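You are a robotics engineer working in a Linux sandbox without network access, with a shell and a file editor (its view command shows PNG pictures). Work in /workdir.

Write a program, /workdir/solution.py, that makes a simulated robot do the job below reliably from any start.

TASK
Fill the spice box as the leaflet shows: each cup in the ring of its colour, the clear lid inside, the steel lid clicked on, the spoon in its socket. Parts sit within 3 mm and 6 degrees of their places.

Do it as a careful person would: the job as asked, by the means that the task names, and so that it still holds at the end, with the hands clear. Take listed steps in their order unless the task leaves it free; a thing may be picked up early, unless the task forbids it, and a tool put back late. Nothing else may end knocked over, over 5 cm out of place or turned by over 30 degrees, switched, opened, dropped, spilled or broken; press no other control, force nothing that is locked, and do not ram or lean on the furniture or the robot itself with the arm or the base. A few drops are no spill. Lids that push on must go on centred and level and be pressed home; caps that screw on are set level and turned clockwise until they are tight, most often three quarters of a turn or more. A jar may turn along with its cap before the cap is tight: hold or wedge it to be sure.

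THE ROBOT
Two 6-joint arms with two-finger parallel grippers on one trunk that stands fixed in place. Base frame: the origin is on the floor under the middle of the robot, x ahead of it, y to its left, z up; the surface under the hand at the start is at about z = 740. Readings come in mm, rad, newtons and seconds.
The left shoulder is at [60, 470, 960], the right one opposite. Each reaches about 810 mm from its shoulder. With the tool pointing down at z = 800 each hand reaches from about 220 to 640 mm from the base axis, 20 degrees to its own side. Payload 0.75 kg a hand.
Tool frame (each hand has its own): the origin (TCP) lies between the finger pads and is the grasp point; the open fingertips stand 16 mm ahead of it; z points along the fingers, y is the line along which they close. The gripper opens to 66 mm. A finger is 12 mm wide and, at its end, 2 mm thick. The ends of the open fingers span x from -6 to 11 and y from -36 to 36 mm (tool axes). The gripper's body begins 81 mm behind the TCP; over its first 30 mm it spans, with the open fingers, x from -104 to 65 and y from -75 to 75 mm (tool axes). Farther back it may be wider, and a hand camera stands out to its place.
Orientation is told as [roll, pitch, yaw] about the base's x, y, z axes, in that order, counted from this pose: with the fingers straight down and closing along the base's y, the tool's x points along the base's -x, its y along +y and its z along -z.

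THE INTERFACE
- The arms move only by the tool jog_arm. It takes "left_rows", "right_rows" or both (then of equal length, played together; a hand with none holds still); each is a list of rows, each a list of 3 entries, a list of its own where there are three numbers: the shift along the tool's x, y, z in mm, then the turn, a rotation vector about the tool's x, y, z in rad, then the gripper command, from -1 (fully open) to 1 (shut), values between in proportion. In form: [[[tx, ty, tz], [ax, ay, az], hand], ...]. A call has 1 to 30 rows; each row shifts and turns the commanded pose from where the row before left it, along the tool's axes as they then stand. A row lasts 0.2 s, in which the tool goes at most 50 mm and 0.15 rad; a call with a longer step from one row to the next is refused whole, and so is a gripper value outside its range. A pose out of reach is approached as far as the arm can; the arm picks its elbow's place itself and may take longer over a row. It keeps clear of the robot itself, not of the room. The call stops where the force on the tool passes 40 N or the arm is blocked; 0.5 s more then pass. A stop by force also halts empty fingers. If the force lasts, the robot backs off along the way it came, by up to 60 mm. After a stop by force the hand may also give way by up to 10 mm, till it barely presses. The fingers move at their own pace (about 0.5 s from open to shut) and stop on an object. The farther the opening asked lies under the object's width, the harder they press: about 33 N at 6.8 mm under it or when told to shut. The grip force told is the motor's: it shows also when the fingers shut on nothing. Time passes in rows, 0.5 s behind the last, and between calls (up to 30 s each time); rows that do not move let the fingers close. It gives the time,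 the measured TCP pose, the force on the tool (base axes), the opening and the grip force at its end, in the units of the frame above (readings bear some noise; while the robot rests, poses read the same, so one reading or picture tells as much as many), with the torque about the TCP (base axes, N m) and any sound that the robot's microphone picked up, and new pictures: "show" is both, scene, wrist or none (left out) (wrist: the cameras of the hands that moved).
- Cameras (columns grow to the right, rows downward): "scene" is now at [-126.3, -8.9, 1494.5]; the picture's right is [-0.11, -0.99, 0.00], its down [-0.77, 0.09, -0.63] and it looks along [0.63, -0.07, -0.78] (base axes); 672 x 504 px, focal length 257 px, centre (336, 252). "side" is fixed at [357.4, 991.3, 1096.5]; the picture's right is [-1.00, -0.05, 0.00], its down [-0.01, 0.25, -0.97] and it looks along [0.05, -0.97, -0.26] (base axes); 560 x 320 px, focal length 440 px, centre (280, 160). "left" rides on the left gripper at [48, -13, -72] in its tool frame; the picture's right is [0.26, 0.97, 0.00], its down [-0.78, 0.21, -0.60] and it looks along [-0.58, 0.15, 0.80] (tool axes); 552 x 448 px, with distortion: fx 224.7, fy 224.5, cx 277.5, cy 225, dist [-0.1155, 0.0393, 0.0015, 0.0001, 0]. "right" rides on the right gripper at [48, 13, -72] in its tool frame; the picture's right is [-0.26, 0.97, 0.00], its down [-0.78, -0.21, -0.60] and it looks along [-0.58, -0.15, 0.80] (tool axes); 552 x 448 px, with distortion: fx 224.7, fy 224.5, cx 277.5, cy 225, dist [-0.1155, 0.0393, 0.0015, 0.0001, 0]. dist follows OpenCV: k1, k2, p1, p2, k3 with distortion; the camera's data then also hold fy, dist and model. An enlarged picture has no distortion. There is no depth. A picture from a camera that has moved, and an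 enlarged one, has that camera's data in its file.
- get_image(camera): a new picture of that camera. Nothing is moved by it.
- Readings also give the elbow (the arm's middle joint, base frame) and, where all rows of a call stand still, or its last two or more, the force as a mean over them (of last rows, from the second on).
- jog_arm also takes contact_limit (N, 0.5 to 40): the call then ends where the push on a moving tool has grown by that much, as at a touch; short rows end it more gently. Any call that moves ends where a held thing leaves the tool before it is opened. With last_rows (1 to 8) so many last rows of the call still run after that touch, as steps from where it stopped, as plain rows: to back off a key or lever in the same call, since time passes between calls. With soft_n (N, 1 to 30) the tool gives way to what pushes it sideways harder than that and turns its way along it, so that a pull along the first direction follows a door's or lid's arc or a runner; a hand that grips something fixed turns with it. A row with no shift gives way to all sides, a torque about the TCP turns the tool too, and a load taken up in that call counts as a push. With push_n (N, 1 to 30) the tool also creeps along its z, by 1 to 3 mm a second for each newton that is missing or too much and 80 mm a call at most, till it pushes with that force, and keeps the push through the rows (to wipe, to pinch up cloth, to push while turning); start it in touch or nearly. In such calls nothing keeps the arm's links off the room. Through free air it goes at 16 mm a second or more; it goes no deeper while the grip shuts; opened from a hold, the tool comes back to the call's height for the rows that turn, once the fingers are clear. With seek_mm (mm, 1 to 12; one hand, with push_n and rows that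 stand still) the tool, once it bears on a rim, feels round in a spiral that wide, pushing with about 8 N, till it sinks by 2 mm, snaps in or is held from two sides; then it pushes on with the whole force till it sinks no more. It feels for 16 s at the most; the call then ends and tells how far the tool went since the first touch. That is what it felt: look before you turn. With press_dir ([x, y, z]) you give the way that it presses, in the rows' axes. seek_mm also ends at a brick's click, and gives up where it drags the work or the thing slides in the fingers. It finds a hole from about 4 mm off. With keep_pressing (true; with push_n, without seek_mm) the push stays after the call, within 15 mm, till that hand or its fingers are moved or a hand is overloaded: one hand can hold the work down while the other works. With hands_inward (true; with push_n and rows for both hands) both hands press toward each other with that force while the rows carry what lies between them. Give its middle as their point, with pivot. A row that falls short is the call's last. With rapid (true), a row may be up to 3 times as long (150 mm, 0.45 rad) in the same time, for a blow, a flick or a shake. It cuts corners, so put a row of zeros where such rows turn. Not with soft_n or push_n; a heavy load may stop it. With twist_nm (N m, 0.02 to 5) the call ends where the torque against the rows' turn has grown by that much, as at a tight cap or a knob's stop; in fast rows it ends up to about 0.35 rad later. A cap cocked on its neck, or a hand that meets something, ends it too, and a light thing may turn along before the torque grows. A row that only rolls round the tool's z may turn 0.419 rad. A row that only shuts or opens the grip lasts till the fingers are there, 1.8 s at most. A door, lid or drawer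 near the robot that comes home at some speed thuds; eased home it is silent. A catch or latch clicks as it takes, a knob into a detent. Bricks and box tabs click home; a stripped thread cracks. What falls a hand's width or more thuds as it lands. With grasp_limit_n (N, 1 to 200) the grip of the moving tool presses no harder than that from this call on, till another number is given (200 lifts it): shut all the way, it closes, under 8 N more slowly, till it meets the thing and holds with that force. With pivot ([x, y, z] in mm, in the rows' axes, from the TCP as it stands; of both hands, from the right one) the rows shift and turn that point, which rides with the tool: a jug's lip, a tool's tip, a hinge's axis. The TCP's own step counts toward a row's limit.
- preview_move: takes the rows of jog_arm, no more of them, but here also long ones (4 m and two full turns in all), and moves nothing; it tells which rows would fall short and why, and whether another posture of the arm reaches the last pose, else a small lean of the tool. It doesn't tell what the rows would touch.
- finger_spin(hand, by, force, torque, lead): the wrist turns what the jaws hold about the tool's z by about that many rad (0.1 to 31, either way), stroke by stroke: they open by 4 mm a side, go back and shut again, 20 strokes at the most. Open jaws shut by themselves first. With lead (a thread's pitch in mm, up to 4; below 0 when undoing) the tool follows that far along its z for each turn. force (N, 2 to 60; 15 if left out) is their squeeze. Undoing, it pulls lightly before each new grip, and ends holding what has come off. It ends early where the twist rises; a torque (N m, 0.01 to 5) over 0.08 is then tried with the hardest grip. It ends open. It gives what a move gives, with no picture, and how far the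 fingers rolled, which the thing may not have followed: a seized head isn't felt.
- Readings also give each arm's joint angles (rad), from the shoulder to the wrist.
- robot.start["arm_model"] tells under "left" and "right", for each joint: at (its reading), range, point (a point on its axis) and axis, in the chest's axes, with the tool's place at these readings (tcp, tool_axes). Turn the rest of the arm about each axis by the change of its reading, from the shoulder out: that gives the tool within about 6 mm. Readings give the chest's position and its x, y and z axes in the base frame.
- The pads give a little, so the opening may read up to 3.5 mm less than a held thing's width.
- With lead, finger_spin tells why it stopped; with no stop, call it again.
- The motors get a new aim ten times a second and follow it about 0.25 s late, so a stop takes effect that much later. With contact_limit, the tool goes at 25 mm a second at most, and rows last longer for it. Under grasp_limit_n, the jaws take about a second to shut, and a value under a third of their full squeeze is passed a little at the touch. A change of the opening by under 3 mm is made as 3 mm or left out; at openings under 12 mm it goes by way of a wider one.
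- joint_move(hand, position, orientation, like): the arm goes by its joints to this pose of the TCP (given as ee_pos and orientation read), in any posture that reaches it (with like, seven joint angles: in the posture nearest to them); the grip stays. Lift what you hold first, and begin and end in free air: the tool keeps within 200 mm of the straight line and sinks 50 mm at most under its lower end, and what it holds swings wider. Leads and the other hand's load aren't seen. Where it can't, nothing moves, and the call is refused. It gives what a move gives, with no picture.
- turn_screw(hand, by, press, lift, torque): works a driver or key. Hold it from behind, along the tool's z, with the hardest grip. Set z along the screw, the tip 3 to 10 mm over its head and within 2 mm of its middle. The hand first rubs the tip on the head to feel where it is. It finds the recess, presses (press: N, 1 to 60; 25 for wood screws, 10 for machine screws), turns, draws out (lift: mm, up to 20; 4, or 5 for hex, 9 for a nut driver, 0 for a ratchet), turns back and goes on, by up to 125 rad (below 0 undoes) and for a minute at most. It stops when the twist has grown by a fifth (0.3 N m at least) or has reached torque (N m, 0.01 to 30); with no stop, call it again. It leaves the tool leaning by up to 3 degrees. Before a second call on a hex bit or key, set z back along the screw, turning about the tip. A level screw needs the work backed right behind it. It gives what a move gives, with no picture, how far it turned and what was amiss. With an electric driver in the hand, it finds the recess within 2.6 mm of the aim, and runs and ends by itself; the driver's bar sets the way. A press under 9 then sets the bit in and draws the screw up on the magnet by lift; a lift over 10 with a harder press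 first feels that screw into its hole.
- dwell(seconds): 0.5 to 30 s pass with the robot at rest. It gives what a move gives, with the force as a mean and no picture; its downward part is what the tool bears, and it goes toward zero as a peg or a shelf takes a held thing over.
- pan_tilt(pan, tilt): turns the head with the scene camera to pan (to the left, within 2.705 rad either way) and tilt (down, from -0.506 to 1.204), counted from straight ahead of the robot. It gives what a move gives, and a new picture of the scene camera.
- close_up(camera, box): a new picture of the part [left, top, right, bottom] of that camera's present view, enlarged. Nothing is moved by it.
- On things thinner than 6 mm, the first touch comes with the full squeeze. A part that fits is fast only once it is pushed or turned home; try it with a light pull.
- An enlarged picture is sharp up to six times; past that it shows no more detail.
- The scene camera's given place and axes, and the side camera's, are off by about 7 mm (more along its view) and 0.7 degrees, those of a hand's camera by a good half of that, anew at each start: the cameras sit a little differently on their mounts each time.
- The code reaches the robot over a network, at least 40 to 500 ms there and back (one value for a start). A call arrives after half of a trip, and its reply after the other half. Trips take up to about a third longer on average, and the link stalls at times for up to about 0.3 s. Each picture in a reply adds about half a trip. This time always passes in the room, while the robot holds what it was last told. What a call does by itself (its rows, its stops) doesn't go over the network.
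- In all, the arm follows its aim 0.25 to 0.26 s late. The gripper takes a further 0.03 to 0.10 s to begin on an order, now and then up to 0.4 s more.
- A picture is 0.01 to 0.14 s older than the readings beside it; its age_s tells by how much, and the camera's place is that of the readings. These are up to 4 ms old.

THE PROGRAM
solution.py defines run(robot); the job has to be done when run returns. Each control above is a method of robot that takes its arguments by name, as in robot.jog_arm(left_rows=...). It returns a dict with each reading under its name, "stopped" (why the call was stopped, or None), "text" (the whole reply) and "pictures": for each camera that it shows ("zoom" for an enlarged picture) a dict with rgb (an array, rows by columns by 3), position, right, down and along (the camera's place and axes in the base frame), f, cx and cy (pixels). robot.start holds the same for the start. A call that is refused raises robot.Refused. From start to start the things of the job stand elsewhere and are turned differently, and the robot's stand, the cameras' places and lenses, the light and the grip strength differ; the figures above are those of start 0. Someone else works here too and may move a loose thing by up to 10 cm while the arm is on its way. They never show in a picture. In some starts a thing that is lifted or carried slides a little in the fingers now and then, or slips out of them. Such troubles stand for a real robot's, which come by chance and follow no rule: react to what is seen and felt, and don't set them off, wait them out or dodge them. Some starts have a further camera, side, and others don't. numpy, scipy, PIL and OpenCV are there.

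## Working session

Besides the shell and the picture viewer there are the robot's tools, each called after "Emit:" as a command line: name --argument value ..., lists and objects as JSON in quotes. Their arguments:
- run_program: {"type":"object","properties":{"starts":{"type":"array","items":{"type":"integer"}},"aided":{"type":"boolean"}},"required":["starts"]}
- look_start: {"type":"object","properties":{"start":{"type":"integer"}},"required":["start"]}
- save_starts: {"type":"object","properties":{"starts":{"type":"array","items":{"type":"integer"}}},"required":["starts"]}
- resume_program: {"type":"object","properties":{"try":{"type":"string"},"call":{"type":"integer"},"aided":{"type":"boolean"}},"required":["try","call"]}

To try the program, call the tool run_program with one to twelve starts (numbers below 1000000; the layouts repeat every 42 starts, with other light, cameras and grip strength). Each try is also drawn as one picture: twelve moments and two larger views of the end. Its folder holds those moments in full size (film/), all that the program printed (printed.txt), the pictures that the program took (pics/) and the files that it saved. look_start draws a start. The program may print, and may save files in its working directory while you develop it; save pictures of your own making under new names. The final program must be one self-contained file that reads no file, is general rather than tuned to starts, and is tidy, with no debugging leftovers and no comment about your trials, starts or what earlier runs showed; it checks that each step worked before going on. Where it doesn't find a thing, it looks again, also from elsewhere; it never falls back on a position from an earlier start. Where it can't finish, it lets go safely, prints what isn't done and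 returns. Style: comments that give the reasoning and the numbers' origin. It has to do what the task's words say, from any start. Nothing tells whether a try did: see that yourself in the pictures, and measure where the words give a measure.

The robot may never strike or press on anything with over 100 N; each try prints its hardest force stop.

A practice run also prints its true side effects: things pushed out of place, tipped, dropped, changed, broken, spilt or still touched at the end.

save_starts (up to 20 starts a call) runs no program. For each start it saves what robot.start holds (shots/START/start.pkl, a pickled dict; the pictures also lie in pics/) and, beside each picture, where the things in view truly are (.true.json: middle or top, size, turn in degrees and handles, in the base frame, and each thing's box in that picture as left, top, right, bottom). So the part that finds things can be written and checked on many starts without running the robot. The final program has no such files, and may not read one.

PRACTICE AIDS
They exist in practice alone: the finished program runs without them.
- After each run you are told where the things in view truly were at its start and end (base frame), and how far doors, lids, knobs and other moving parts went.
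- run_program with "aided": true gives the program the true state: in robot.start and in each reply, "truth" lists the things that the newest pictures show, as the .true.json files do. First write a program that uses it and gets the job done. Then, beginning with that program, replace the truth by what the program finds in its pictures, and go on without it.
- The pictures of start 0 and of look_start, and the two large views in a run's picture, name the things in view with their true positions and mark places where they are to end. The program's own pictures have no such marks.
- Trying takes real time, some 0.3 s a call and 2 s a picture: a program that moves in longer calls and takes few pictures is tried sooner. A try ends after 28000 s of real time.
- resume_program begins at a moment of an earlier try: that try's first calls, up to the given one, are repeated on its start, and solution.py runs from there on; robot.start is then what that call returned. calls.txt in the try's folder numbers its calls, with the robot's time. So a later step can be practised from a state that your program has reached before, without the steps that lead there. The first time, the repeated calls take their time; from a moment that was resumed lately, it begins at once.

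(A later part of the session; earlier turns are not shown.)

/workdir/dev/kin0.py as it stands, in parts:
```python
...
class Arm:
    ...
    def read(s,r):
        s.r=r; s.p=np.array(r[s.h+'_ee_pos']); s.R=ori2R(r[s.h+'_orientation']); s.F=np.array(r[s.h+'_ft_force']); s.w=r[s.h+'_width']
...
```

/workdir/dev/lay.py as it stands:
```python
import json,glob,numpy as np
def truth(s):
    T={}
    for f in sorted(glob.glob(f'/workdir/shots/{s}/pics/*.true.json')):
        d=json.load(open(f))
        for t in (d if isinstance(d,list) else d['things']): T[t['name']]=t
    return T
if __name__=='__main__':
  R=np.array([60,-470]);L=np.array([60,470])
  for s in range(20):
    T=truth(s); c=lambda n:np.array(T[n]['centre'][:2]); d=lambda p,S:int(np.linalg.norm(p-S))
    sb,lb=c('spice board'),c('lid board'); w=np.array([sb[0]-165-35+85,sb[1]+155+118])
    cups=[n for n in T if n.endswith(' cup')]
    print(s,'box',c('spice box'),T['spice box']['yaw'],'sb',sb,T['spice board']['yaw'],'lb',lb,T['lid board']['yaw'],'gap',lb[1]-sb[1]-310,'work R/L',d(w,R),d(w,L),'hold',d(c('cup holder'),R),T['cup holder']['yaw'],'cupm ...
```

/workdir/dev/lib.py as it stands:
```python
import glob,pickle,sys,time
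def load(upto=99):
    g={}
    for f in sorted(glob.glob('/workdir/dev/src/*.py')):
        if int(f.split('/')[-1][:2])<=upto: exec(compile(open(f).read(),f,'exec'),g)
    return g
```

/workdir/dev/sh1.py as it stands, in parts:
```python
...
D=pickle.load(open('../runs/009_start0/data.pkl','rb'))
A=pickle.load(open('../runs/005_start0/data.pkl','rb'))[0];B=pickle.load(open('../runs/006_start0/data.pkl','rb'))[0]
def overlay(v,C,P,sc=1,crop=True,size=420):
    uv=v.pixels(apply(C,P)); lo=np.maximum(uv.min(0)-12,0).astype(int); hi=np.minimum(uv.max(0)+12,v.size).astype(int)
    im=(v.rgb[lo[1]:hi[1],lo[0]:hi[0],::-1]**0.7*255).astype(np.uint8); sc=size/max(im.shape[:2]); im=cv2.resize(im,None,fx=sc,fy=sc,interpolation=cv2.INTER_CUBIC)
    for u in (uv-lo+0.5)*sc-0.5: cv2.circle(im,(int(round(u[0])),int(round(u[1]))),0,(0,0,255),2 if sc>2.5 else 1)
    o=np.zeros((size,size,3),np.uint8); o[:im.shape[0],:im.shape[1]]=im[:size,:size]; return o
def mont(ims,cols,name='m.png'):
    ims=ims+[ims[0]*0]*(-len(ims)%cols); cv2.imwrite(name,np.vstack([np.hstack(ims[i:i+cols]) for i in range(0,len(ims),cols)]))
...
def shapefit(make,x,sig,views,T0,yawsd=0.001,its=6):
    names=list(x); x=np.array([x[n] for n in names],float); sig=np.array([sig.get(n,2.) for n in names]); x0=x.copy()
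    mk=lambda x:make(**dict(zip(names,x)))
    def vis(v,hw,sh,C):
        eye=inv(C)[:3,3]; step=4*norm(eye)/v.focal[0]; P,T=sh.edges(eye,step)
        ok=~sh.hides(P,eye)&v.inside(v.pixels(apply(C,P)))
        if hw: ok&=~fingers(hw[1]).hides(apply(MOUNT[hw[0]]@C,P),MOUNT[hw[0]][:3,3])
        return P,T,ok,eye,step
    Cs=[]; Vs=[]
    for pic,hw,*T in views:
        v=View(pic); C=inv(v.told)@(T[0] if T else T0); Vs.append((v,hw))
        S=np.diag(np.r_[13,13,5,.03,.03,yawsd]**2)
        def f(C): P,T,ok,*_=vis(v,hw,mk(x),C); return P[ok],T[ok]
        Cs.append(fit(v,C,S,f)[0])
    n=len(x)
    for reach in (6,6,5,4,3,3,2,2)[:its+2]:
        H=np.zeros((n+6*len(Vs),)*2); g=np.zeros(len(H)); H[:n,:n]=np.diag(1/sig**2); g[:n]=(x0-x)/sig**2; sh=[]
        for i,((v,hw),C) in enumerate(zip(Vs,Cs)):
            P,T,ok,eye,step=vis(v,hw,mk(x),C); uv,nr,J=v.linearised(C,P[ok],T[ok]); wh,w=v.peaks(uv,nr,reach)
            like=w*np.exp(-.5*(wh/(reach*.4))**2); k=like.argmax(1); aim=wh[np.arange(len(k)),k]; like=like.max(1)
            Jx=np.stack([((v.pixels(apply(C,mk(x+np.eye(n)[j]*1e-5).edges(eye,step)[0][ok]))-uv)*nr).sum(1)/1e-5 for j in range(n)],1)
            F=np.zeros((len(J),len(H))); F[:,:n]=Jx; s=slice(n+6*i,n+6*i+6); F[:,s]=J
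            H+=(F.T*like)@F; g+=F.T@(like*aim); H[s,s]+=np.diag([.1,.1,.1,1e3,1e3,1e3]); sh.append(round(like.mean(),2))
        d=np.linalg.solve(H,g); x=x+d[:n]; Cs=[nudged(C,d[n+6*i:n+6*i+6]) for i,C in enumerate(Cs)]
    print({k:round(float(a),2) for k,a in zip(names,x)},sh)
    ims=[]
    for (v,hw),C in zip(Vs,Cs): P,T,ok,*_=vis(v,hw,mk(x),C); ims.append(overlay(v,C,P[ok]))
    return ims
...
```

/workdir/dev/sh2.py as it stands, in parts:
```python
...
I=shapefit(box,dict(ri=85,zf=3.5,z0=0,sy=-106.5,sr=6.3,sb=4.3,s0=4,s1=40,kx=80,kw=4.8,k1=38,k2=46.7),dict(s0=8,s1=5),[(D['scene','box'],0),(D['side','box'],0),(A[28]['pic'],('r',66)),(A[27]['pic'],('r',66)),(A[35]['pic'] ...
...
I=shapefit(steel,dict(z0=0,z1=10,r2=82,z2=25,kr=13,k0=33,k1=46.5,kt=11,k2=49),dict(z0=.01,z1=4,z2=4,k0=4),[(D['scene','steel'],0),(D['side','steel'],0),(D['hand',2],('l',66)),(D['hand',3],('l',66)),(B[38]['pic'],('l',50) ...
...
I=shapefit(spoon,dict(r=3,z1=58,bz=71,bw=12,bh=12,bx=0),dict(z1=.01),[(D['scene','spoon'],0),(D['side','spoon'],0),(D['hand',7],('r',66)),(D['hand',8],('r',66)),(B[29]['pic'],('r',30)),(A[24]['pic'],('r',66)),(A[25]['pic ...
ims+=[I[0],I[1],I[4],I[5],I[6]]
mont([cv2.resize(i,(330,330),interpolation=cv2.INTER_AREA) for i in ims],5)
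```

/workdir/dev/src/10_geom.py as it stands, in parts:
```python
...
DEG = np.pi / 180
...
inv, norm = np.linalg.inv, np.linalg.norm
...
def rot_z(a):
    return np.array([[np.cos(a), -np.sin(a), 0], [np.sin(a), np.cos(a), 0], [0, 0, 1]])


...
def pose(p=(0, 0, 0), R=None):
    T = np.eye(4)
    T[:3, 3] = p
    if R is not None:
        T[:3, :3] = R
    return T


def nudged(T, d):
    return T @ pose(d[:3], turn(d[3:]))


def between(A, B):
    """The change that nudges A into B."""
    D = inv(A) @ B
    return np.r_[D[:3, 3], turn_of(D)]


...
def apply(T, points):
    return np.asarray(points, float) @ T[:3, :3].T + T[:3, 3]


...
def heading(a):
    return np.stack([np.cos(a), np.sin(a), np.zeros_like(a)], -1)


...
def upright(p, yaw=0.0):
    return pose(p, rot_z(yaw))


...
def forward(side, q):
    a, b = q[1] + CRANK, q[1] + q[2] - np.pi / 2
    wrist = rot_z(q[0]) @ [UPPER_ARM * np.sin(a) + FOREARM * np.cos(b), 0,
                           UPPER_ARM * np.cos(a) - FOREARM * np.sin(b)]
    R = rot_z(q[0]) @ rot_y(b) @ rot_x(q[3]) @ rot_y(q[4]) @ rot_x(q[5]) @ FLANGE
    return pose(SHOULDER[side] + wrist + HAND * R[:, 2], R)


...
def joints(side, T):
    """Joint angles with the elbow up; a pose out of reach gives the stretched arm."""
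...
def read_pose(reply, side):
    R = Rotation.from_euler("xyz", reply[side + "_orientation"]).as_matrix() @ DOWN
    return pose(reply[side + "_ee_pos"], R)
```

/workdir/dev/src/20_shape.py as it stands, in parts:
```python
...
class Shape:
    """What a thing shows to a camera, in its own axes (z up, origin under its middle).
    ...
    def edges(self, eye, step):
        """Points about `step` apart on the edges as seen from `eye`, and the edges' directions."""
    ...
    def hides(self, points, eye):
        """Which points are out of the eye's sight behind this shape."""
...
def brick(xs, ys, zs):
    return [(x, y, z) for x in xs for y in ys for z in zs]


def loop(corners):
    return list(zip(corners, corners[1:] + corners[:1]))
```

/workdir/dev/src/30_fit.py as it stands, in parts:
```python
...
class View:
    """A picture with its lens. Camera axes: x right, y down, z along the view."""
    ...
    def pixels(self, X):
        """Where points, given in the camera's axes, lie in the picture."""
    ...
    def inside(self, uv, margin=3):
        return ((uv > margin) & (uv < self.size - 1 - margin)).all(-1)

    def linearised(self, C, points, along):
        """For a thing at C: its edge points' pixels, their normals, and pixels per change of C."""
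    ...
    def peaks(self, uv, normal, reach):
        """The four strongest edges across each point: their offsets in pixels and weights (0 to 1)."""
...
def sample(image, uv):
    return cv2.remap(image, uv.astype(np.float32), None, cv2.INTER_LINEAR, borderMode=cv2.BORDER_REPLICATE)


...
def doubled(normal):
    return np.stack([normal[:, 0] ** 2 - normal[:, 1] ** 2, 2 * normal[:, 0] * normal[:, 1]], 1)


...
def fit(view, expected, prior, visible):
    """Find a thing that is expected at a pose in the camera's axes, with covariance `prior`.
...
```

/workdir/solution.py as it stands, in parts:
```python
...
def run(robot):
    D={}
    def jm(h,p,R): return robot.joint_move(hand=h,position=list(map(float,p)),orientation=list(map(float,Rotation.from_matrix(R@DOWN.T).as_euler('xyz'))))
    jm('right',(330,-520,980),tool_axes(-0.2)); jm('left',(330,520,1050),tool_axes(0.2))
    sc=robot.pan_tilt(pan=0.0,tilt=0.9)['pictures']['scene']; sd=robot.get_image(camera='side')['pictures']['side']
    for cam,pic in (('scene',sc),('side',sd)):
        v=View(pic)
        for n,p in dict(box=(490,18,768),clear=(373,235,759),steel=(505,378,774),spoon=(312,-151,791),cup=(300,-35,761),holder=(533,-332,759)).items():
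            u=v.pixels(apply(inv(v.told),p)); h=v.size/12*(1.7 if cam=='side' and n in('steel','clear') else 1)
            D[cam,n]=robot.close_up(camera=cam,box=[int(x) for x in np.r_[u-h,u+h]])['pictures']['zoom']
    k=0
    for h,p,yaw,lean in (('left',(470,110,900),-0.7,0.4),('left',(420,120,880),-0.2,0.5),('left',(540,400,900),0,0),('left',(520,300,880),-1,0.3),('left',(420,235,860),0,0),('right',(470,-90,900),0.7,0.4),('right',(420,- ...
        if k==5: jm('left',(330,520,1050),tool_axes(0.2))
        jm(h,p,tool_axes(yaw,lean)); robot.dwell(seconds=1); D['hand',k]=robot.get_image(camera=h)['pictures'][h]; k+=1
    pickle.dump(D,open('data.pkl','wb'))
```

View /workdir/dev/m.png

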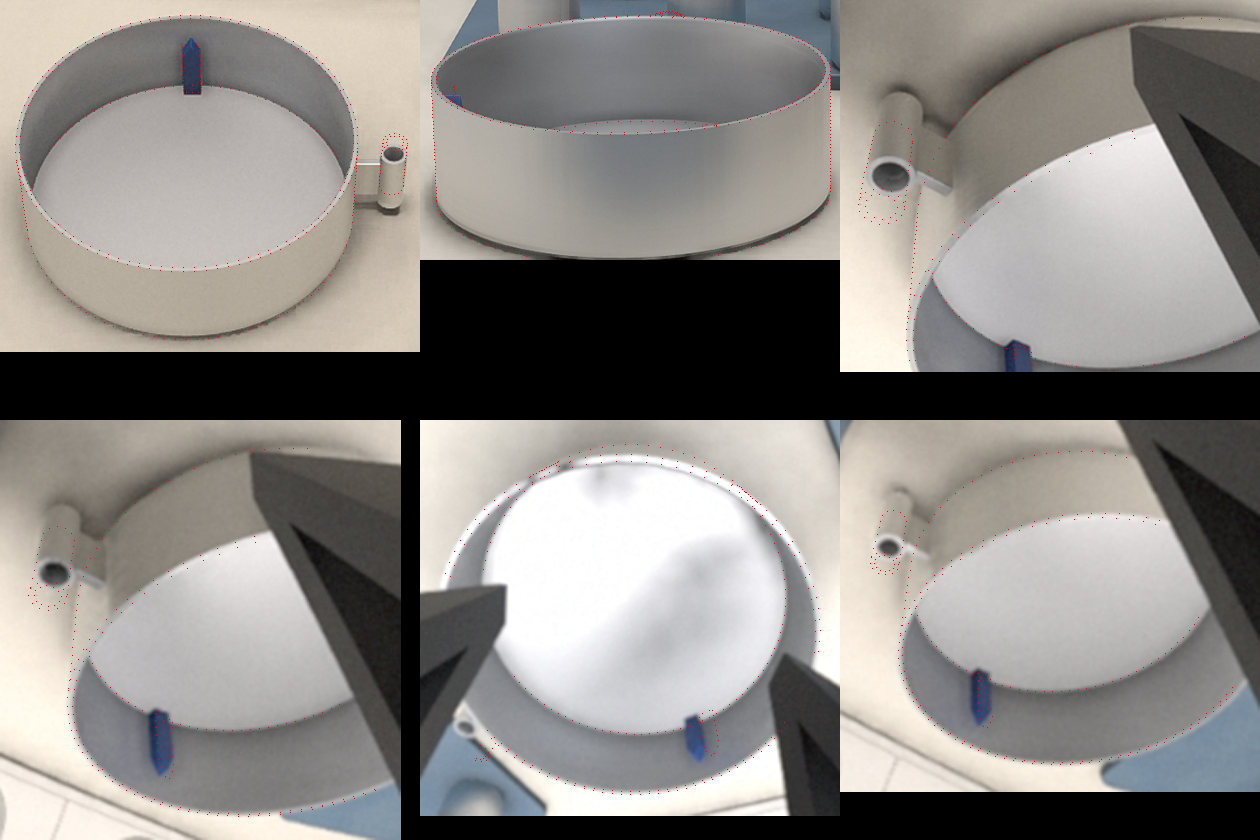

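```bash
cd /workdir/dev; rm -f m.png; python3 - <<'E'
s=open('sh1.py').read()
s=s.replace("; Vs.append((v,hw))","").replace("        Cs.append(fit(v,C,S,f)[0])","        r=fit(v,C,S,f)\n        if r: Cs.append(r[0]); Vs.append((v,hw))")
open('sh1.py','w').write(s)
s=open('sh2.py').read().replace("ims+=[I[0],I[1],I[4],I[5],I[6]]","ims+=I[:2]+I[-3:]")
open('sh2.py','w').write(s)
E
python3 sh2.py | sed 's/np.float64//g' | tail -1
```

```text
{'r': 2.96, 'z1': 58.0, 'bz': 70.76, 'bw': 12.02, 'bh': 11.64, 'bx': -0.52} [(0.34), (0.6), (0.7), (0.35), (0.77), (0.56)]
```

View /workdir/dev/m.png

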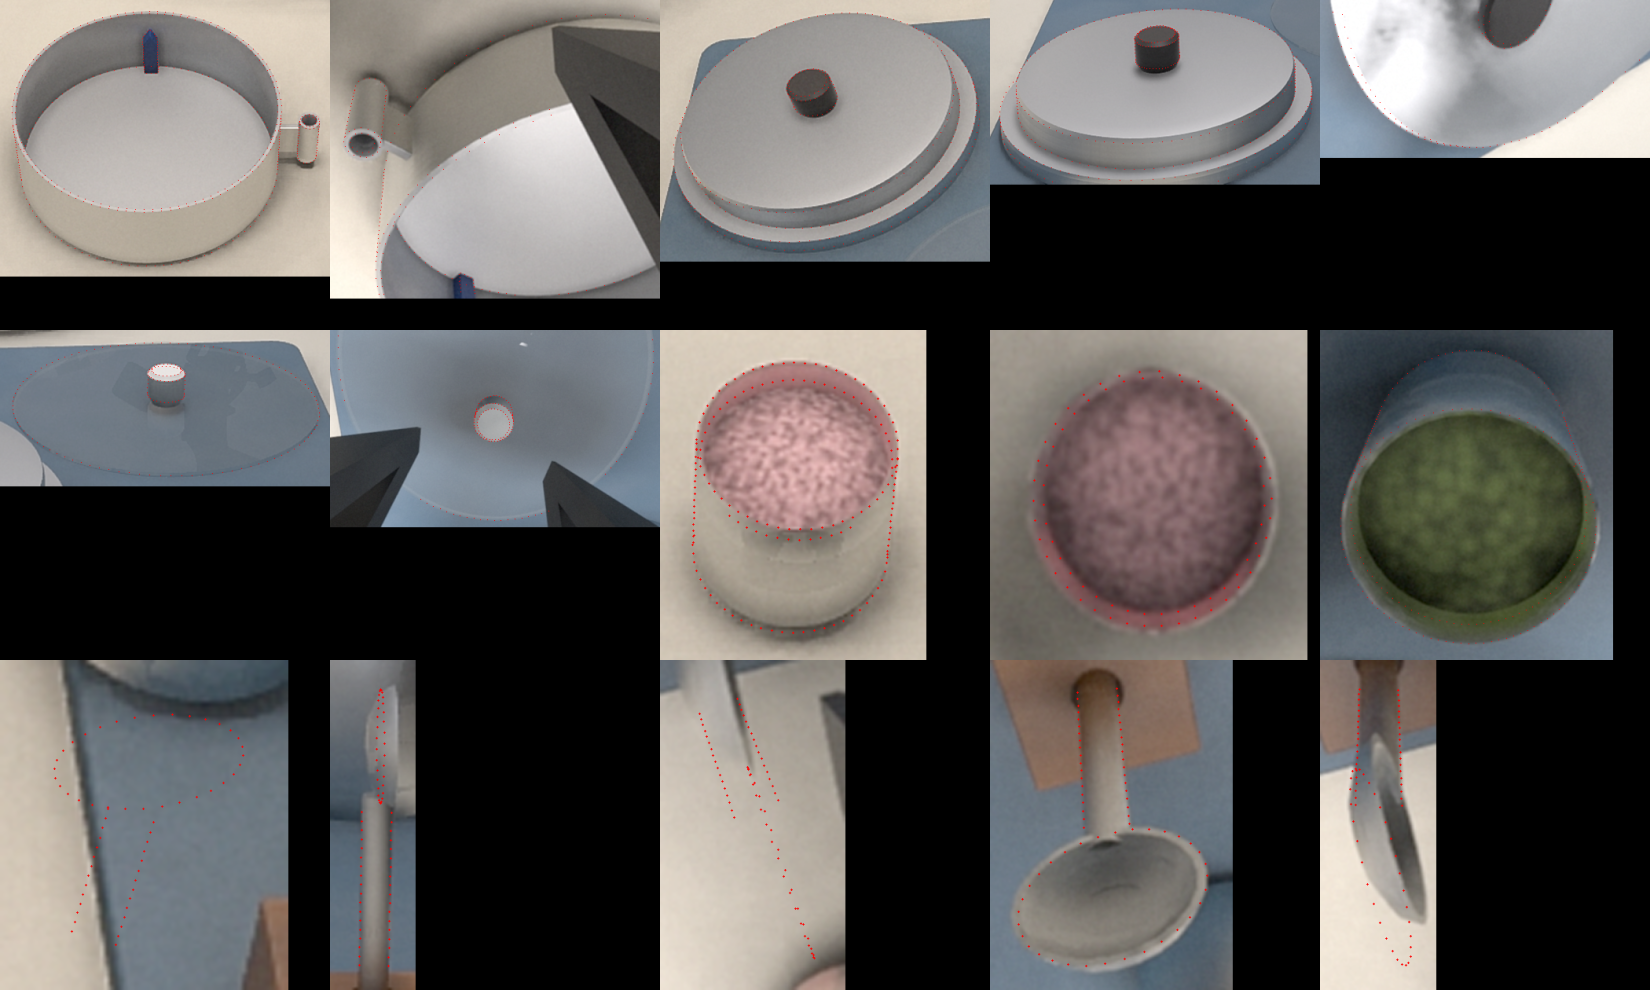

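```bash
cd /workdir/dev; rm -f m.png; cat > sh3.py <<'E'
from sh1 import *
def fshape(w,zt,xp,xm,sp,sm,yi,yo,si,so):
    L=[];Bk=[]
    for s in(-1,1):
        def ring(z):
            d=17-z; return [(x,s*(w/2+y),z) for x,y in((xp+sp*d,yi+si*d),(xp+sp*d,yo+so*d),(xm-sm*d,yo+so*d),(xm-sm*d,yi+si*d))]
        a,b=ring(zt),ring(-14); L+=loop(a)+list(zip(a,b)); Bk.append(a+ring(-40))
    return Shape(lines=L,blocks=Bk)
x=dict(zt=17,xp=7.5,xm=-2.7,sp=.33,sm=.25,yi=0,yo=2,si=.06,so=.35); names=list(x); x=np.array(list(x.values()),float); sig=np.array([2,2,2,.1,.1,1,1,.05,.1]); x0=x.copy()
G=[]
for s in range(20):
    st=pickle.load(open(f'../shots/{s}/start.pkl','rb'))
    for h in('left','right'):
        v=View(st['pictures'][h]); C=inv(v.told)@read_pose(st,h); V=[(v,66)]
        if s==0: V+=[(View(e['pic']),e['w']) for e in B[:16] if e['h']==h and e['pic']['f']>300]
        G.append([C,C,V,h])
def vis(v,w,x,C,step=1.2):
    sh=fshape(w,*x); eye=inv(C)[:3,3]; P,T=sh.edges(eye,step); return P,T,~sh.hides(P,eye)&v.inside(v.pixels(apply(C,P))),eye
def cov(C):
    M=inv(C); A_=np.stack([between(C,inv(nudged(M,e*1e-4)))/1e-4 for e in np.eye(6)],1); return A_@np.diag(np.r_[2,2,2.5,.005,.005,.005]**2)@A_.T
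for g in G:
    v,w=g[2][0]
    def f(C): P,T,ok,_=vis(v,w,x,C); return P[ok],T[ok]
    g[1]=fit(v,g[0],cov(g[0]),f)[0]
n=len(x)
for reach in(5,4,3,3,2,2):
    H=np.zeros((n+6*len(G),)*2); b=np.zeros(len(H)); H[:n,:n]=np.diag(1/sig**2); b[:n]=(x0-x)/sig**2; sh=[]
    for i,(C0,C,V,h) in enumerate(G):
        s=slice(n+6*i,n+6*i+6); W=inv(cov(C0)); H[s,s]+=W; b[s]+=W@between(C,C0)
        for v,w in V:
            P,T,ok,eye=vis(v,w,x,C); uv,nr,J=v.linearised(C,P[ok],T[ok]); wh,wt=v.peaks(uv,nr,reach)
            like=wt*np.exp(-.5*(wh/(reach*.4))**2); k=like.argmax(1); aim=wh[np.arange(len(k)),k]; like=like.max(1)
            Jx=np.stack([((v.pixels(apply(C,fshape(w,*(x+np.eye(n)[j]*1e-6)).edges(eye,1.2)[0][ok]))-uv)*nr).sum(1)/1e-6 for j in range(n)],1)
            F=np.zeros((len(J),len(H))); F[:,:n]=Jx; F[:,s]=J; H+=(F.T*like)@F*2; b+=2*F.T@(like*aim); sh.append(like.mean())
    d=np.linalg.solve(H,b); x=x+d[:n]
    for i,g in enumerate(G): g[1]=nudged(g[1],d[n+6*i:n+6*i+6])
print(dict(zip(names,np.round(x,3).tolist()))); print(np.round(sh,2))
for h in('left','right'):
    E=np.array([between(inv(g[0]),inv(g[1])) for g in G if g[3]==h]); print(h,np.round(E.mean(0),3),np.round(E.std(0),3))
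ims=[]
for g,k in((G[0],1),(G[1],2),(G[1],3),(G[1],4),(G[7],0),(G[12],0)):
    v,w=g[2][k]; P,T,ok,_=vis(v,w,x,g[1]); ims.append(overlay(v,g[1],P[ok],size=400))
mont(ims,3)
def cup(rs,zs,z0):
    return Shape(rims=[(0,0,43,21),(0,0,zs,rs),(0,0,z0,21)],walls=[(0,0,21,z0,43)],plates=[(0,0,zs-.01,21)])
for p,vs in (((394,-304,749),[(B[k]['pic'],('r',62)) for k in(16,17,18)]),((300,-35,740),[(D['scene','cup'],0),(D['hand',9],('r',66))]),((401,-227,749),[(D['scene','spoon'],0),(D['scene','holder'],0)]),((562,-145,749),[(D['scene','box'],0),(D['scene','holder'],0)])):
    shapefit(cup,dict(rs=20,zs=35.8,z0=3),{},vs,upright(p))
E
python3 sh3.py | sed 's/np.float64//g'
```

```text
{'zt': 13.174, 'xp': 8.075, 'xm': 0.05, 'sp': 0.296, 'sm': 0.189, 'yi': -0.687, 'yo': -3.764, 'si': 0.144, 'so': 0.64}
[0.54 0.42 0.38 0.33 0.3  0.53 0.4  0.35 0.44 0.39 0.57 0.63 0.66 0.69
 0.64 0.64 0.68 0.61 0.71 0.65 0.66 0.52 0.65 0.62 0.6  0.53 0.66 0.62
 0.55 0.62 0.63 0.65 0.64 0.57 0.65 0.56 0.65 0.67 0.67 0.6  0.63 0.6
 0.64 0.6  0.67 0.64 0.55 0.67]
left [ 1.221e+00 -2.980e-01 -3.300e-02  3.000e-03  1.000e-03 -6.000e-03] [2.643 2.074 3.584 0.007 0.01  0.004]
right [ 7.110e-01 -2.200e-02  1.526e+00 -1.000e-03  1.000e-03  7.000e-03] [2.475 1.755 3.836 0.007 0.01  0.006]
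{'rs': 20.03, 'zs': 34.53, 'z0': 2.97} [(0.65), (0.68), (0.58)]
{'rs': 20.29, 'zs': 34.24, 'z0': 4.76} [(0.69), (0.72)]
{'rs': 20.31, 'zs': 36.54, 'z0': 3.78} [(0.73), (0.71)]
{'rs': 20.44, 'zs': 33.67, 'z0': 2.03} [(0.72), (0.7)]
```

View /workdir/dev/m.png

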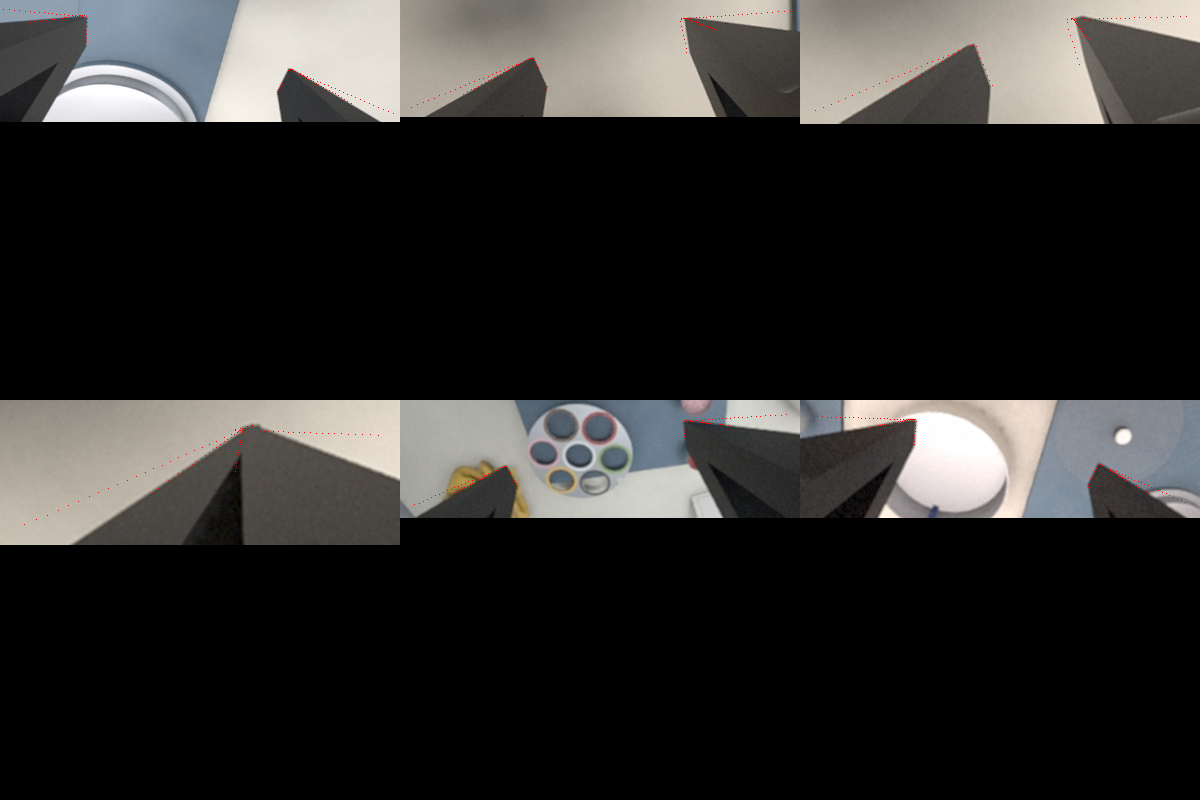

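```bash
cd /workdir/dev; rm -f m.png; python3 - <<'E'
s=open('sh3.py').read()
s=s.replace("L+=loop(a)+list(zip(a,b)); Bk.append(a+ring(-40))","L+=[(a[1],b[1]),(a[0],a[3]),(a[3],b[3])]")
s=s.replace("yo=2,si=.06,so=.35","yo=1.5,si=.06,so=.3").replace("[2,2,2,.1,.1,1,1,.05,.1]","[.3,2,2,.1,.1,.5,.2,.05,.1]").replace("for reach in(5,4,3,3,2,2)","for reach in(10,10,8,8,6,5,4,3,3,2,2)")
s=s.replace("e['pic']['f']>300]","e['pic']['f']>300 and e['w']>10]").replace("(G[1],4)","(G[0],3)").replace("zt=17","zt=16.5")
s=s[:s.index("def cup")]
open('sh3.py','w').write(s)
E
python3 sh3.py | sed 's/np.float64//g'; python3 -c "
import cv2;i=cv2.imread('m.png');import numpy as np;cv2.imwrite('m.png',np.vstack([i[:200],i[400:600]]))"
```

```text
{'zt': 16.079, 'xp': 7.402, 'xm': -1.69, 'sp': 0.205, 'sm': 0.351, 'yi': -0.151, 'yo': 1.643, 'si': 0.095, 'so': 0.428}
[0.9  0.95 0.97 0.93 0.92 0.96 0.99 0.98 0.99 0.98 0.98 0.98 0.98 0.95
 0.98 0.95 0.99 0.98 0.98 0.98 0.97 0.97 0.96 0.97 0.99 0.98 0.98 0.97
 0.96 0.98 0.98 0.98 0.98 0.98 0.99 0.98 0.97 0.95 0.98 0.99 0.97 0.97
 0.99 0.97 0.99 0.99]
left [ 0.626 -0.557 -0.607  0.     0.001 -0.   ] [3.136e+00 2.366e+00 3.855e+00 3.000e-03 3.000e-03 4.000e-03]
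right [ 1.292  0.059  1.319 -0.     0.     0.   ] [2.266e+00 2.266e+00 3.736e+00 2.000e-03 3.000e-03 4.000e-03]
```

View /workdir/dev/m.png

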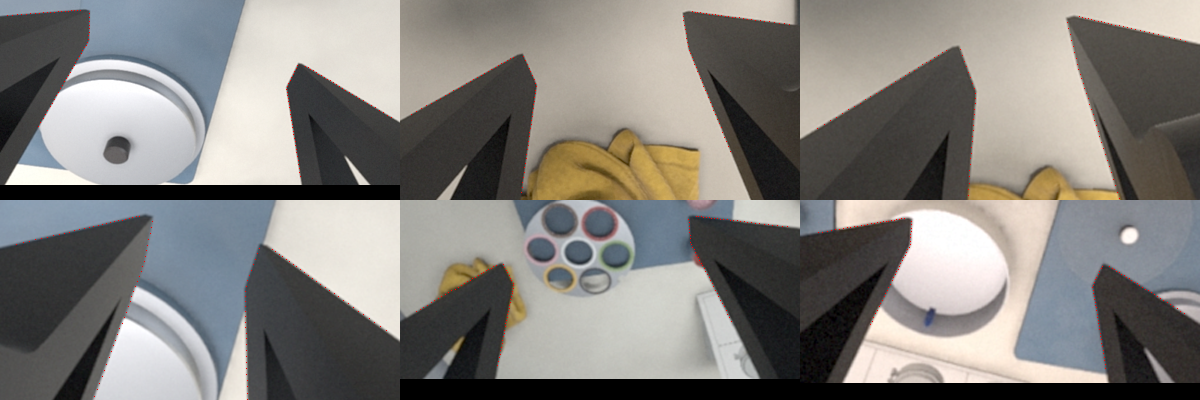

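```bash
cd /workdir/dev/src
cat > 25_things.py <<'E'

# The sizes below were measured by fitting these very shapes to enlarged pictures from several sides.
TABLE = 740.0          # height of the table top, as given
BOARD_TOP = 9.0        # the two boards on which the parts are laid out
BOARD_HALF = np.array([165.0, 155.0])

# The box: its x axis points at the blue key, and the spoon's socket stands off its -y side.
BOX_OUT, BOX_IN, BOX_TOP, BOX_FLOOR = 87.0, 84.9, 56.0, 4.2
SOCKET_Y, SOCKET_TOP = -106.4, 40.6
BOX = Shape(
    rims=[(0, 0, BOX_TOP, BOX_OUT), (0, 0, BOX_TOP, BOX_IN), (0, 0, BOX_FLOOR, BOX_IN), (0, 0, 0, BOX_OUT),
          (0, SOCKET_Y, SOCKET_TOP, 6.45), (0, SOCKET_Y, SOCKET_TOP, 4.3), (0, SOCKET_Y, 5.8, 6.45)],
    lines=loop([(78, -5, BOX_FLOOR), (78, -5, 39.8), (78, 0, 48.5), (78, 5, 39.8), (78, 5, BOX_FLOOR)]),
    walls=[(0, 0, BOX_OUT, 0, BOX_TOP), (0, SOCKET_Y, 6.45, 5.8, SOCKET_TOP)],
    plates=[(0, 0, BOX_FLOOR - 0.1, BOX_OUT)])

# The holder: its x axis points at the notch. The rings are listed in the leaflet's order of filling.
HOLDER_TOP, RING_PITCH = 20.0, 56.0
RINGS = {"salt": np.zeros(3)}
RINGS.update((name, RING_PITCH * heading(a * DEG)) for name, a in (
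    ("fennel", 30), ("mustard", -30), ("chilli", 90), ("turmeric", -90), ("rock salt", -150), ("cumin", 150)))
HOLDER = Shape(
    rims=[(0, 0, HOLDER_TOP, 83)] + [(x, y, HOLDER_TOP, r) for x, y, _ in RINGS.values() for r in (21.6, 26)],
    plates=[(0, 0, HOLDER_TOP - 0.1, 83)])

# A cup: rim, surface of the spice, and the upper edge of the chamfer round its foot.
CUP_RADIUS, CUP_TOP, SPICE_TOP = 21.0, 43.0, 34.6
CUP = Shape(rims=[(0, 0, CUP_TOP, CUP_RADIUS), (0, 0, SPICE_TOP, 20.2), (0, 0, 3.3, CUP_RADIUS)],
            walls=[(0, 0, CUP_RADIUS, 3.3, CUP_TOP)], plates=[(0, 0, SPICE_TOP - 0.1, CUP_RADIUS)])

# Of the clear lid only the knob hides anything. The steel lid is a drum on a wider skirt.
CLEAR_LID = Shape(rims=[(0, 0, 1.6, 83), (0, 0, 6.5, 10), (0, 0, 18.7, 10), (0, 0, 21, 8)],
                  walls=[(0, 0, 10, 6.5, 18.7)], plates=[(0, 0, 18.7, 10)])
STEEL_LID = Shape(
    rims=[(0, 0, 3, 91), (0, 0, 11.2, 91), (0, 0, 11.2, 81), (0, 0, 26.5, 81),
          (0, 0, 33, 12.8), (0, 0, 47.1, 12.8), (0, 0, 49, 10.9)],
    walls=[(0, 0, 91, 3, 11.2), (0, 0, 81, 11.2, 26.5), (0, 0, 12.8, 33, 47.1)],
    plates=[(0, 0, 11.1, 91), (0, 0, 26.5, 81), (0, 0, 47.1, 12.8)])

# The spoon stands on the tip of its handle, with the hollow of its bowl toward -x, in a wooden block.
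SPOON = Shape(
    lines=loop([(-2.7, 12 * np.cos(a), 71 + 12 * np.sin(a)) for a in np.arange(14) * 2 * np.pi / 14]),
    rims=[(0, 0, 1.5, 2.6)], walls=[(0, 0, 3, 2, 58)])
BLOCK = Shape(lines=loop([(-15, -15, 22), (15, -15, 22), (15, 15, 22), (-15, 15, 22)])
              + loop([(-15, -15, 0), (15, -15, 0), (15, 15, 0), (-15, 15, 0)])
              + [((x, y, 0), (x, y, 22)) for x in (-15, 15) for y in (-15, 15)],
              rims=[(0, 0, 22, 4)], blocks=[brick((-14.8, 14.8), (-14.8, 14.8), (0, 21.9))])
BOARD = Shape(lines=loop([(x * BOARD_HALF[0], y * BOARD_HALF[1], BOARD_TOP)
                          for x, y in ((-1, -1), (1, -1), (1, 1), (-1, 1))]))


def finger_section(opening, z, hand, margin=0.0):
    """Corners of a finger's cross-section at tool height z: it widens from a 9 x 2 mm tip at z = 16."""
    d = 17 - z
    front, back = 7.4 + 0.205 * d + margin, -1.7 - 0.351 * d - margin
    inner, outer = opening / 2 - 0.15 + 0.095 * d - margin, opening / 2 + 1.64 + 0.428 * d + margin
    return [(x, hand * y, z + margin) for x, y in ((front, inner), (front, outer), (back, outer), (back, inner))]


def fingers(opening):
    """The fingers' outline as a hand's camera sees it, and what they and their knuckles hide."""
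    lines, blocks = [], []
    for hand in (-1, 1):
        tip, root = finger_section(opening, 16.1, hand), finger_section(opening, -14, hand)
        lines += [(tip[1], root[1]), (tip[0], tip[3]), (tip[3], root[3])]
        blocks.append(finger_section(opening, 16.1, hand, 1.0) + finger_section(opening, -45, hand, 1.0))
        blocks.append(brick((-26, 32), (hand * (opening / 2 + 3), hand * (opening / 2 + 32)), (-82, -36)))
    return Shape(lines=lines), Shape(blocks=blocks)

E
cat > 40_world.py <<'E'

# ------------------------------------------------------------- what is believed about the scene

class Belief:
    """One Kalman filter over named blocks, each a pose or a vector of six numbers."""

    def __init__(self):
        self.value, self.rows, self.cov = {}, {}, np.zeros((0, 0))

    def put(self, name, value, spread):
        """Start a block afresh; spread is its six standard deviations or its covariance."""
        if name not in self.rows:
            self.rows[name] = np.arange(6) + len(self.cov)
            self.cov = np.pad(self.cov, (0, 6))
        self.value[name] = value
        self.cov[self.rows[name]] = self.cov[:, self.rows[name]] = 0
        self.loosen(name, spread)

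    def loosen(self, name, spread):
        spread = np.asarray(spread, float)
        self.cov[np.ix_(self.rows[name], self.rows[name])] += spread if spread.ndim == 2 else np.diag(spread ** 2)

    def changed(self, change, names):
        value = dict(self.value)
        for name in names:
            d = change[self.rows[name]]
            value[name] = nudged(value[name], d) if value[name].ndim == 2 else value[name] + d
        return value

    def slope(self, model, names, change):
        """The pose that `model` gives after a change of the state, and its derivative by the state."""
        value = self.changed(change, names)
        T, H = model(value), np.zeros((6, len(self.cov)))
        for name in names:
            for row in self.rows[name]:
                step = change.copy()
                step[row] += 1e-4
                H[:, row] = between(T, model({**value, name: self.changed(step, [name])[name]})) / 1e-4
        return T, H

    def predict(self, model, names):
        T, H = self.slope(model, names, np.zeros(len(self.cov)))
        return T, H @ self.cov @ H.T

    def update(self, model, names, seen, info, pull):
        """Take in a sighting. It is linearised twice because the first errors are several degrees."""
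        change = np.zeros(len(self.cov))
        for _ in range(2):
            T, H = self.slope(model, names, change)
            gain = self.cov @ H.T @ inv(np.eye(6) + info @ H @ self.cov @ H.T)
            change = gain @ (pull - info @ (between(seen, T) - H @ change))
        self.value = self.changed(change, self.rows)
        self.cov = self.cov - gain @ info @ H @ self.cov
        self.cov = (self.cov + self.cov.T) / 2


class Thing:
    """A thing of the job. Its pose is kept relative to its parent: a hand, another thing or nothing.

    solids (x, y, r, height) are what a hand has to keep clear of. `sure` is the share of its edge
    points that has to lie on edges of a picture for it to count as seen there.
    """

    def __init__(self, name, shape, solids, sure, turns=False):
        self.name, self.shape, self.solids, self.sure, self.turns = name, shape, solids, sure, turns
        self.parent, self.known = None, False

    def spread(self, across, height, tilt, yaw):
        """Standard deviations for its pose; a round thing's yaw is left out."""
        return np.array([across, across, height, tilt, tilt, yaw if self.turns else 1e-3])


class World:
    """The things, the errors of arms and cameras, and the looking that keeps them up to date.

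    The readings come from the motors, and the true hand lies up to 6 degrees from them. Six joint
    offsets an arm and the camera's place on the hand explain that, so they are estimated along with
    the things from every picture.
    """

    def __init__(self, robot):
        self.robot, self.belief, self.arms = robot, Belief(), {}
        self.belief.put("scene", pose(), [7, 7, 10, 0.7 * DEG, 0.7 * DEG, 0.7 * DEG])
        self.box = Thing("box", BOX, [(0, 0, BOX_OUT, BOX_TOP), (0, SOCKET_Y, 7, SOCKET_TOP)], 0.5, True)
        self.holder = Thing("holder", HOLDER, [(0, 0, 83, HOLDER_TOP)], 0.5, True)
        self.cups = [Thing(name, CUP, [(0, 0, CUP_RADIUS, CUP_TOP)], 0.42) for name in RINGS]
        self.clear_lid = Thing("clear lid", CLEAR_LID, [(0, 0, 83, 3), (0, 0, 10, 21)], 0.4)
        self.steel_lid = Thing("steel lid", STEEL_LID, [(0, 0, 91, 11), (0, 0, 81, 30), (0, 0, 13, 49)], 0.45)
        self.spoon = Thing("spoon", SPOON, [(0, 0, 12, 83)], 0.4, True)
        self.block = Thing("spoon block", BLOCK, [(0, 0, 20, 22)], 0.5, True)
        self.boards = [Thing(side + " board", BOARD, [], 0.4, True) for side in ("right", "left")]
        self.things = [*self.boards, self.box, self.holder, self.steel_lid, self.clear_lid, self.block,
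                       *self.cups, self.spoon]
        self.table_edge = None

    # Poses, as functions of the filter's values.

    def chain(self, thing):
        """The blocks that a thing's pose depends on."""
        return [] if thing is None else [thing.name] + self.chain(thing.parent)

    def at(self, thing, value=None):
        value = value or self.belief.value
        if isinstance(thing, Arm):
            return forward(thing.name, thing.q + value[thing.name])
        return value[thing.name] if thing.parent is None else self.at(thing.parent, value) @ value[thing.name]

    def camera(self, view, value=None):
        value = value or self.belief.value
        if view.arm is None:
            return view.told @ value["scene"] @ value["shake"]
        return self.at(view.arm, value) @ value[view.arm.mount] @ value["shake"]

    def settle(self, thing, T, spread, parent=None):
        """From now on the thing is at T relative to `parent`."""
        thing.parent, thing.known = parent, True
        self.belief.put(thing.name, T, spread)

    def others(self, *but):
        return [t for t in self.things if t.known and t not in but]

    # Pictures.

    def picture(self, arm=None, box=None):
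        """A picture from a hand or from the head, enlarged if a box is given."""
        name = arm.name if arm else "scene"
        if box is None:
            view = View(self.robot.get_image(camera=name)["pictures"][name])
        else:
            view = View(self.robot.close_up(camera=name, box=[int(v) for v in box])["pictures"]["zoom"])
        view.arm = arm
        if arm:
            arm.q = joints(arm.name, view.told @ inv(arm.told_mount))
        # What no calibration explains (lens, rounding, the picture's age) is new in every picture.
        self.belief.put("shake", pose(), [0.15, 0.15, 0.3, 0.0007, 0.0007, 0.0007])
        return view

    def in_sight(self, view, thing, T, points, eye):
        """Which points of a thing at T no other thing and no finger hides from the eye."""
        points, free = apply(T, points), np.ones(len(points), bool)
        screens = [(t.shape, self.at(t)) for t in self.others(thing)]
        if view.arm:
            screens.append((fingers(view.arm.opening)[1], self.at(view.arm)))
        for shape, place in screens:
            free &= ~shape.hides(apply(inv(place), points), apply(inv(place), eye))
        return free

    def visible(self, view, thing, C, camera):
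        """Edge points, some 4 px apart, of a thing at C in the camera's axes that the picture can show."""
        eye = inv(C)[:3, 3]
        points, along = thing.shape.edges(eye, 4 * norm(eye) / view.focal[0])
        X = apply(C, points)
        keep = view.inside(view.pixels(X)) & (X[:, 2] > 20) & ~thing.shape.hides(points, eye)
        keep &= self.in_sight(view, thing, camera @ C, points, camera[:3, 3])
        return points[keep], along[keep]

    def model(self, view, thing):
        names = ["shake"] + ([view.arm.name, view.arm.mount] if view.arm else ["scene"]) + self.chain(thing)
        return lambda value: inv(self.camera(view, value)) @ self.at(thing, value), list(dict.fromkeys(names))

    def sight(self, view, thing, slack=None):
        """Fit a thing where it is believed to be, give or take a further slack. Changes nothing."""
        expected, prior = self.belief.predict(*self.model(view, thing))
        if slack is not None:
            prior = prior + np.diag(slack ** 2)
        # Occlusion is judged with the thing where it is believed to be, the camera where the fit puts it.
        place = self.at(thing)
        return fit(view, expected, prior, lambda C: self.visible(view, thing, C, place @ inv(C)))

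    def observe(self, view, thing, slack=None):
        """Look for a thing in a picture and learn from it: True, False, or None if it is out of sight.

        With a slack, the thing may have shifted that much; this is believed if it fits clearly better.
        """
        seen = self.sight(view, thing)
        if seen is None:
            return None
        if slack is not None:
            moved = self.sight(view, thing, slack)
            if moved and moved[3] > max(seen[3] + 0.07, thing.sure):
                self.belief.loosen(thing.name, slack)
                seen = moved
        if seen[3] < thing.sure:
            return False
        self.belief.update(*self.model(view, thing), *seen[:3])
        return True

    def find_fingers(self, arm):
        """The fingers' outline tells where the camera truly sits on the hand."""
        view = self.picture(arm)
        outline = fingers(arm.opening)[0].edges(None, 1.2)

        def model(value):
            return inv(value[arm.mount] @ value["shake"])

        names = [arm.mount, "shake"]
        seen = fit(view, *self.belief.predict(model, names), lambda C: outline)
        if seen[3] > 0.6:
            self.belief.update(model, names, *seen[:3])
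        return seen[3] > 0.6

E
cat > ../t_scan.py <<'E'
from sh1 import overlay,mont
from lib import *
globals().update(load(40))
import lay
def scan(view,camera,shape,R,z,xs,ys,step=3):
    field=cv2.GaussianBlur(view.field,(0,0),1.3); n=32; back=inv(camera)
    gx,gy=np.arange(xs[0],xs[1],step*n),np.arange(ys[0],ys[1],step*n); score=np.zeros((len(gx)*n,len(gy)*n),np.float32)
    off=np.stack(np.meshgrid(np.arange(n)-n//2,np.arange(n)-n//2,[0],indexing='ij'),-1).reshape(-1,1,3)*step@back[:3,:3].T
    for i,x in enumerate(gx):
        for j,y in enumerate(gy):
            C=back@pose((x+step*n/2,y+step*n/2,z),R); eye=inv(C)[:3,3]; P,A=shape.edges(eye,5); k=np.flatnonzero(~shape.hides(P,eye)); k=k[::1+len(k)//100]
            nr=view.linearised(C,P[k],A[k])[1]; uv=view.pixels(apply(C,P[k])+off)
            score[i*n:i*n+n,j*n:j*n+n]=((sample(field,uv)*doubled(nr)).sum(2)*view.inside(uv)).mean(1).reshape(n,n)
    pk=np.argwhere((score==cv2.dilate(score,np.ones((15,15))))&(score>0)); pk=sorted(pk,key=lambda p:-score[tuple(p)])
    return [(score[tuple(p)],np.array([xs[0]+p[0]*step,ys[0]+p[1]*step,z])) for p in pk[:12]]
col={}
for s in (0,1,3,4,6,7,8,10,12,13,15,16):
    d=pickle.load(open(f'../runs/008_start{s}/data.pkl','rb')); T=lay.truth(s); out=[]; t0=time.time()
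    for nm,sh,tile,z in (('spice box',BOX,'R',740),('cup holder',Shape(rims=HOLDER.rims[:3]),'R',749),('spice box lid',STEEL_LID,'L',749),('clear inner lid',CLEAR_LID,'L',749),('spice spoon',BLOCK,'R',749),('spice board',BOARD,'R',740),('lid board',BOARD,'L',740)):
        v=View(d[tile]); c=scan(v,v.told,sh,rot_z((T[nm]['yaw']+90)*DEG if sh is BOARD else 0),z,(200,760),(-600,160) if tile=='R' else (-160,600))
        e=[norm(p[:2]-T[nm]['centre'][:2]) for _,p in c]; k=int(np.argmin(e)); out.append(f"{k}:{c[k][0]:.2f}/{c[1 if k==0 else 0][0]:.2f}")
    v=View(d['R']); c=scan(v,v.told,CUP,np.eye(3),747,(200,760),(-600,160)); ref=np.median(v.rgb[v.rgb.sum(2)>np.percentile(v.rgb.sum(2),55)],0); ks=[]
    for nm in T:
        if nm.endswith(' cup') and T[nm]['tilt']<30:
            e=[norm(p[:2]-T[nm]['centre'][:2]) for _,p in c]; k=int(np.argmin(e))
            if e[k]>35: ks.append(nm); continue
            ks.append(f'{k}:{c[k][0]:.2f}'); P=c[k][1]+[0,0,38]+np.array([r*heading(a) for r in(4,8,11) for a in np.arange(8.)*.78])
            col.setdefault(nm,[]).append(np.log(np.median(sample(v.rgb,v.pixels(apply(inv(v.told),P))[None])[0],0)/ref))
    b=T['spice board']; o=rot_z(-(b['yaw']+90)*DEG)@(np.array(T['spice spoon']['centre'])-b['centre'])
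    print(s,*out,'|',*sorted(ks),f'8th {c[7][0]:.2f}',np.round(o[:2]),f'{time.time()-t0:.0f}s')
for n,c in col.items(): print(n,np.round(np.mean(c,0),2),np.round(np.std(c,0),2))
E
cd ..; python3 t_scan.py
```

```text
0 0:0.51/0.37 0:0.72/0.42 0:0.63/0.32 2:0.29/0.51 0:0.50/0.29 0:0.45/0.30 0:0.59/0.32 | 0:0.59 11:0.39 3:0.48 5:0.46 6:0.44 8:0.43 9:0.40 8th 0.43 [-135.  126.] 4s
1 0:0.48/0.30 0:0.50/0.34 0:0.59/0.38 2:0.30/0.46 0:0.45/0.29 1:0.42/0.42 0:0.47/0.25 | 0:0.55 3:0.50 4:0.47 5:0.47 6:0.46 8:0.44 9:0.43 8th 0.45 [-135.  125.] 4s
3 0:0.53/0.22 0:0.64/0.37 0:0.62/0.30 2:0.30/0.51 0:0.38/0.25 0:0.46/0.31 0:0.68/0.43 | 0:0.49 2:0.44 3:0.44 4:0.42 7:0.40 8:0.39 fennel cup 8th 0.40 [-135.  125.] 4s
4 0:0.51/0.25 0:0.54/0.36 0:0.60/0.30 2:0.32/0.53 0:0.43/0.27 0:0.53/0.42 0:0.66/0.34 | 0:0.53 11:0.37 3:0.44 5:0.43 6:0.42 7:0.42 mustard seed cup 8th 0.42 [-135.  125.] 4s
6 0:0.53/0.28 0:0.71/0.41 0:0.64/0.36 2:0.35/0.54 0:0.49/0.28 0:0.55/0.49 0:0.68/0.40 | 0:0.57 1:0.50 3:0.47 4:0.46 5:0.44 6:0.42 8th 0.39 [-135.  125.] 4s
7 0:0.52/0.23 0:0.52/0.34 0:0.57/0.31 2:0.32/0.46 0:0.48/0.26 0:0.47/0.45 0:0.59/0.31 | 0:0.50 2:0.46 3:0.46 5:0.43 6:0.42 7:0.42 9:0.39 8th 0.42 [-135.  125.] 4s
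8 0:0.53/0.27 0:0.56/0.36 0:0.61/0.34 2:0.35/0.52 0:0.43/0.27 0:0.51/0.43 0:0.55/0.34 | 1:0.50 2:0.49 3:0.48 5:0.47 6:0.46 7:0.46 mustard seed cup 8th 0.46 [-135.  125.] 4s
10 0:0.43/0.25 0:0.60/0.35 0:0.54/0.32 2:0.32/0.48 0:0.40/0.28 0:0.45/0.37 0:0.48/0.37 | 0:0.60 10:0.39 4:0.48 5:0.46 6:0.45 8:0.43 rock salt cup 8th 0.45 [-135.  125.] 4s
12 0:0.57/0.26 0:0.77/0.42 0:0.66/0.35 2:0.35/0.55 0:0.44/0.26 0:0.60/0.43 0:0.68/0.42 | 0:0.53 1:0.52 2:0.49 4:0.46 6:0.43 7:0.42 9:0.40 8th 0.42 [-135.  125.] 4s
13 0:0.44/0.31 0:0.73/0.43 0:0.56/0.36 3:0.26/0.42 0:0.49/0.27 1:0.42/0.47 0:0.44/0.31 | 0:0.56 10:0.40 2:0.51 3:0.51 5:0.51 7:0.42 9:0.42 8th 0.42 [-136.  125.] 4s
15 0:0.54/0.26 0:0.54/0.36 0:0.66/0.36 2:0.33/0.57 0:0.48/0.28 0:0.56/0.45 0:0.66/0.37 | 0:0.54 1:0.53 2:0.52 4:0.48 6:0.47 8:0.45 8th 0.45 [-135.  125.] 4s
16 0:0.51/0.25 0:0.62/0.37 0:0.57/0.30 1:0.31/0.52 0:0.43/0.26 0:0.44/0.40 0:0.60/0.35 | 0:0.49 2:0.45 5:0.41 6:0.40 7:0.40 8:0.38 9:0.36 8th 0.40 [-136.  124.] 4s
salt cup [0.03 0.06 0.12] [0.03 0.03 0.03]
turmeric cup [ 0.02 -0.25 -1.34] [0.03 0.03 0.05]
mustard seed cup [-1.03 -1.08 -1.01] [0.03 0.03 0.03]
fennel cup [-0.55 -0.36 -0.84] [0.03 0.03 0.03]
chilli powder cup [-0.07 -0.99 -1.06] [0.03 0.03 0.03]
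cumin cup [-0.63 -0.85 -1.  ] [0.06 0.07 0.08]
rock salt cup [-0.01 -0.28 -0.18] [0.06 0.07 0.07]
```

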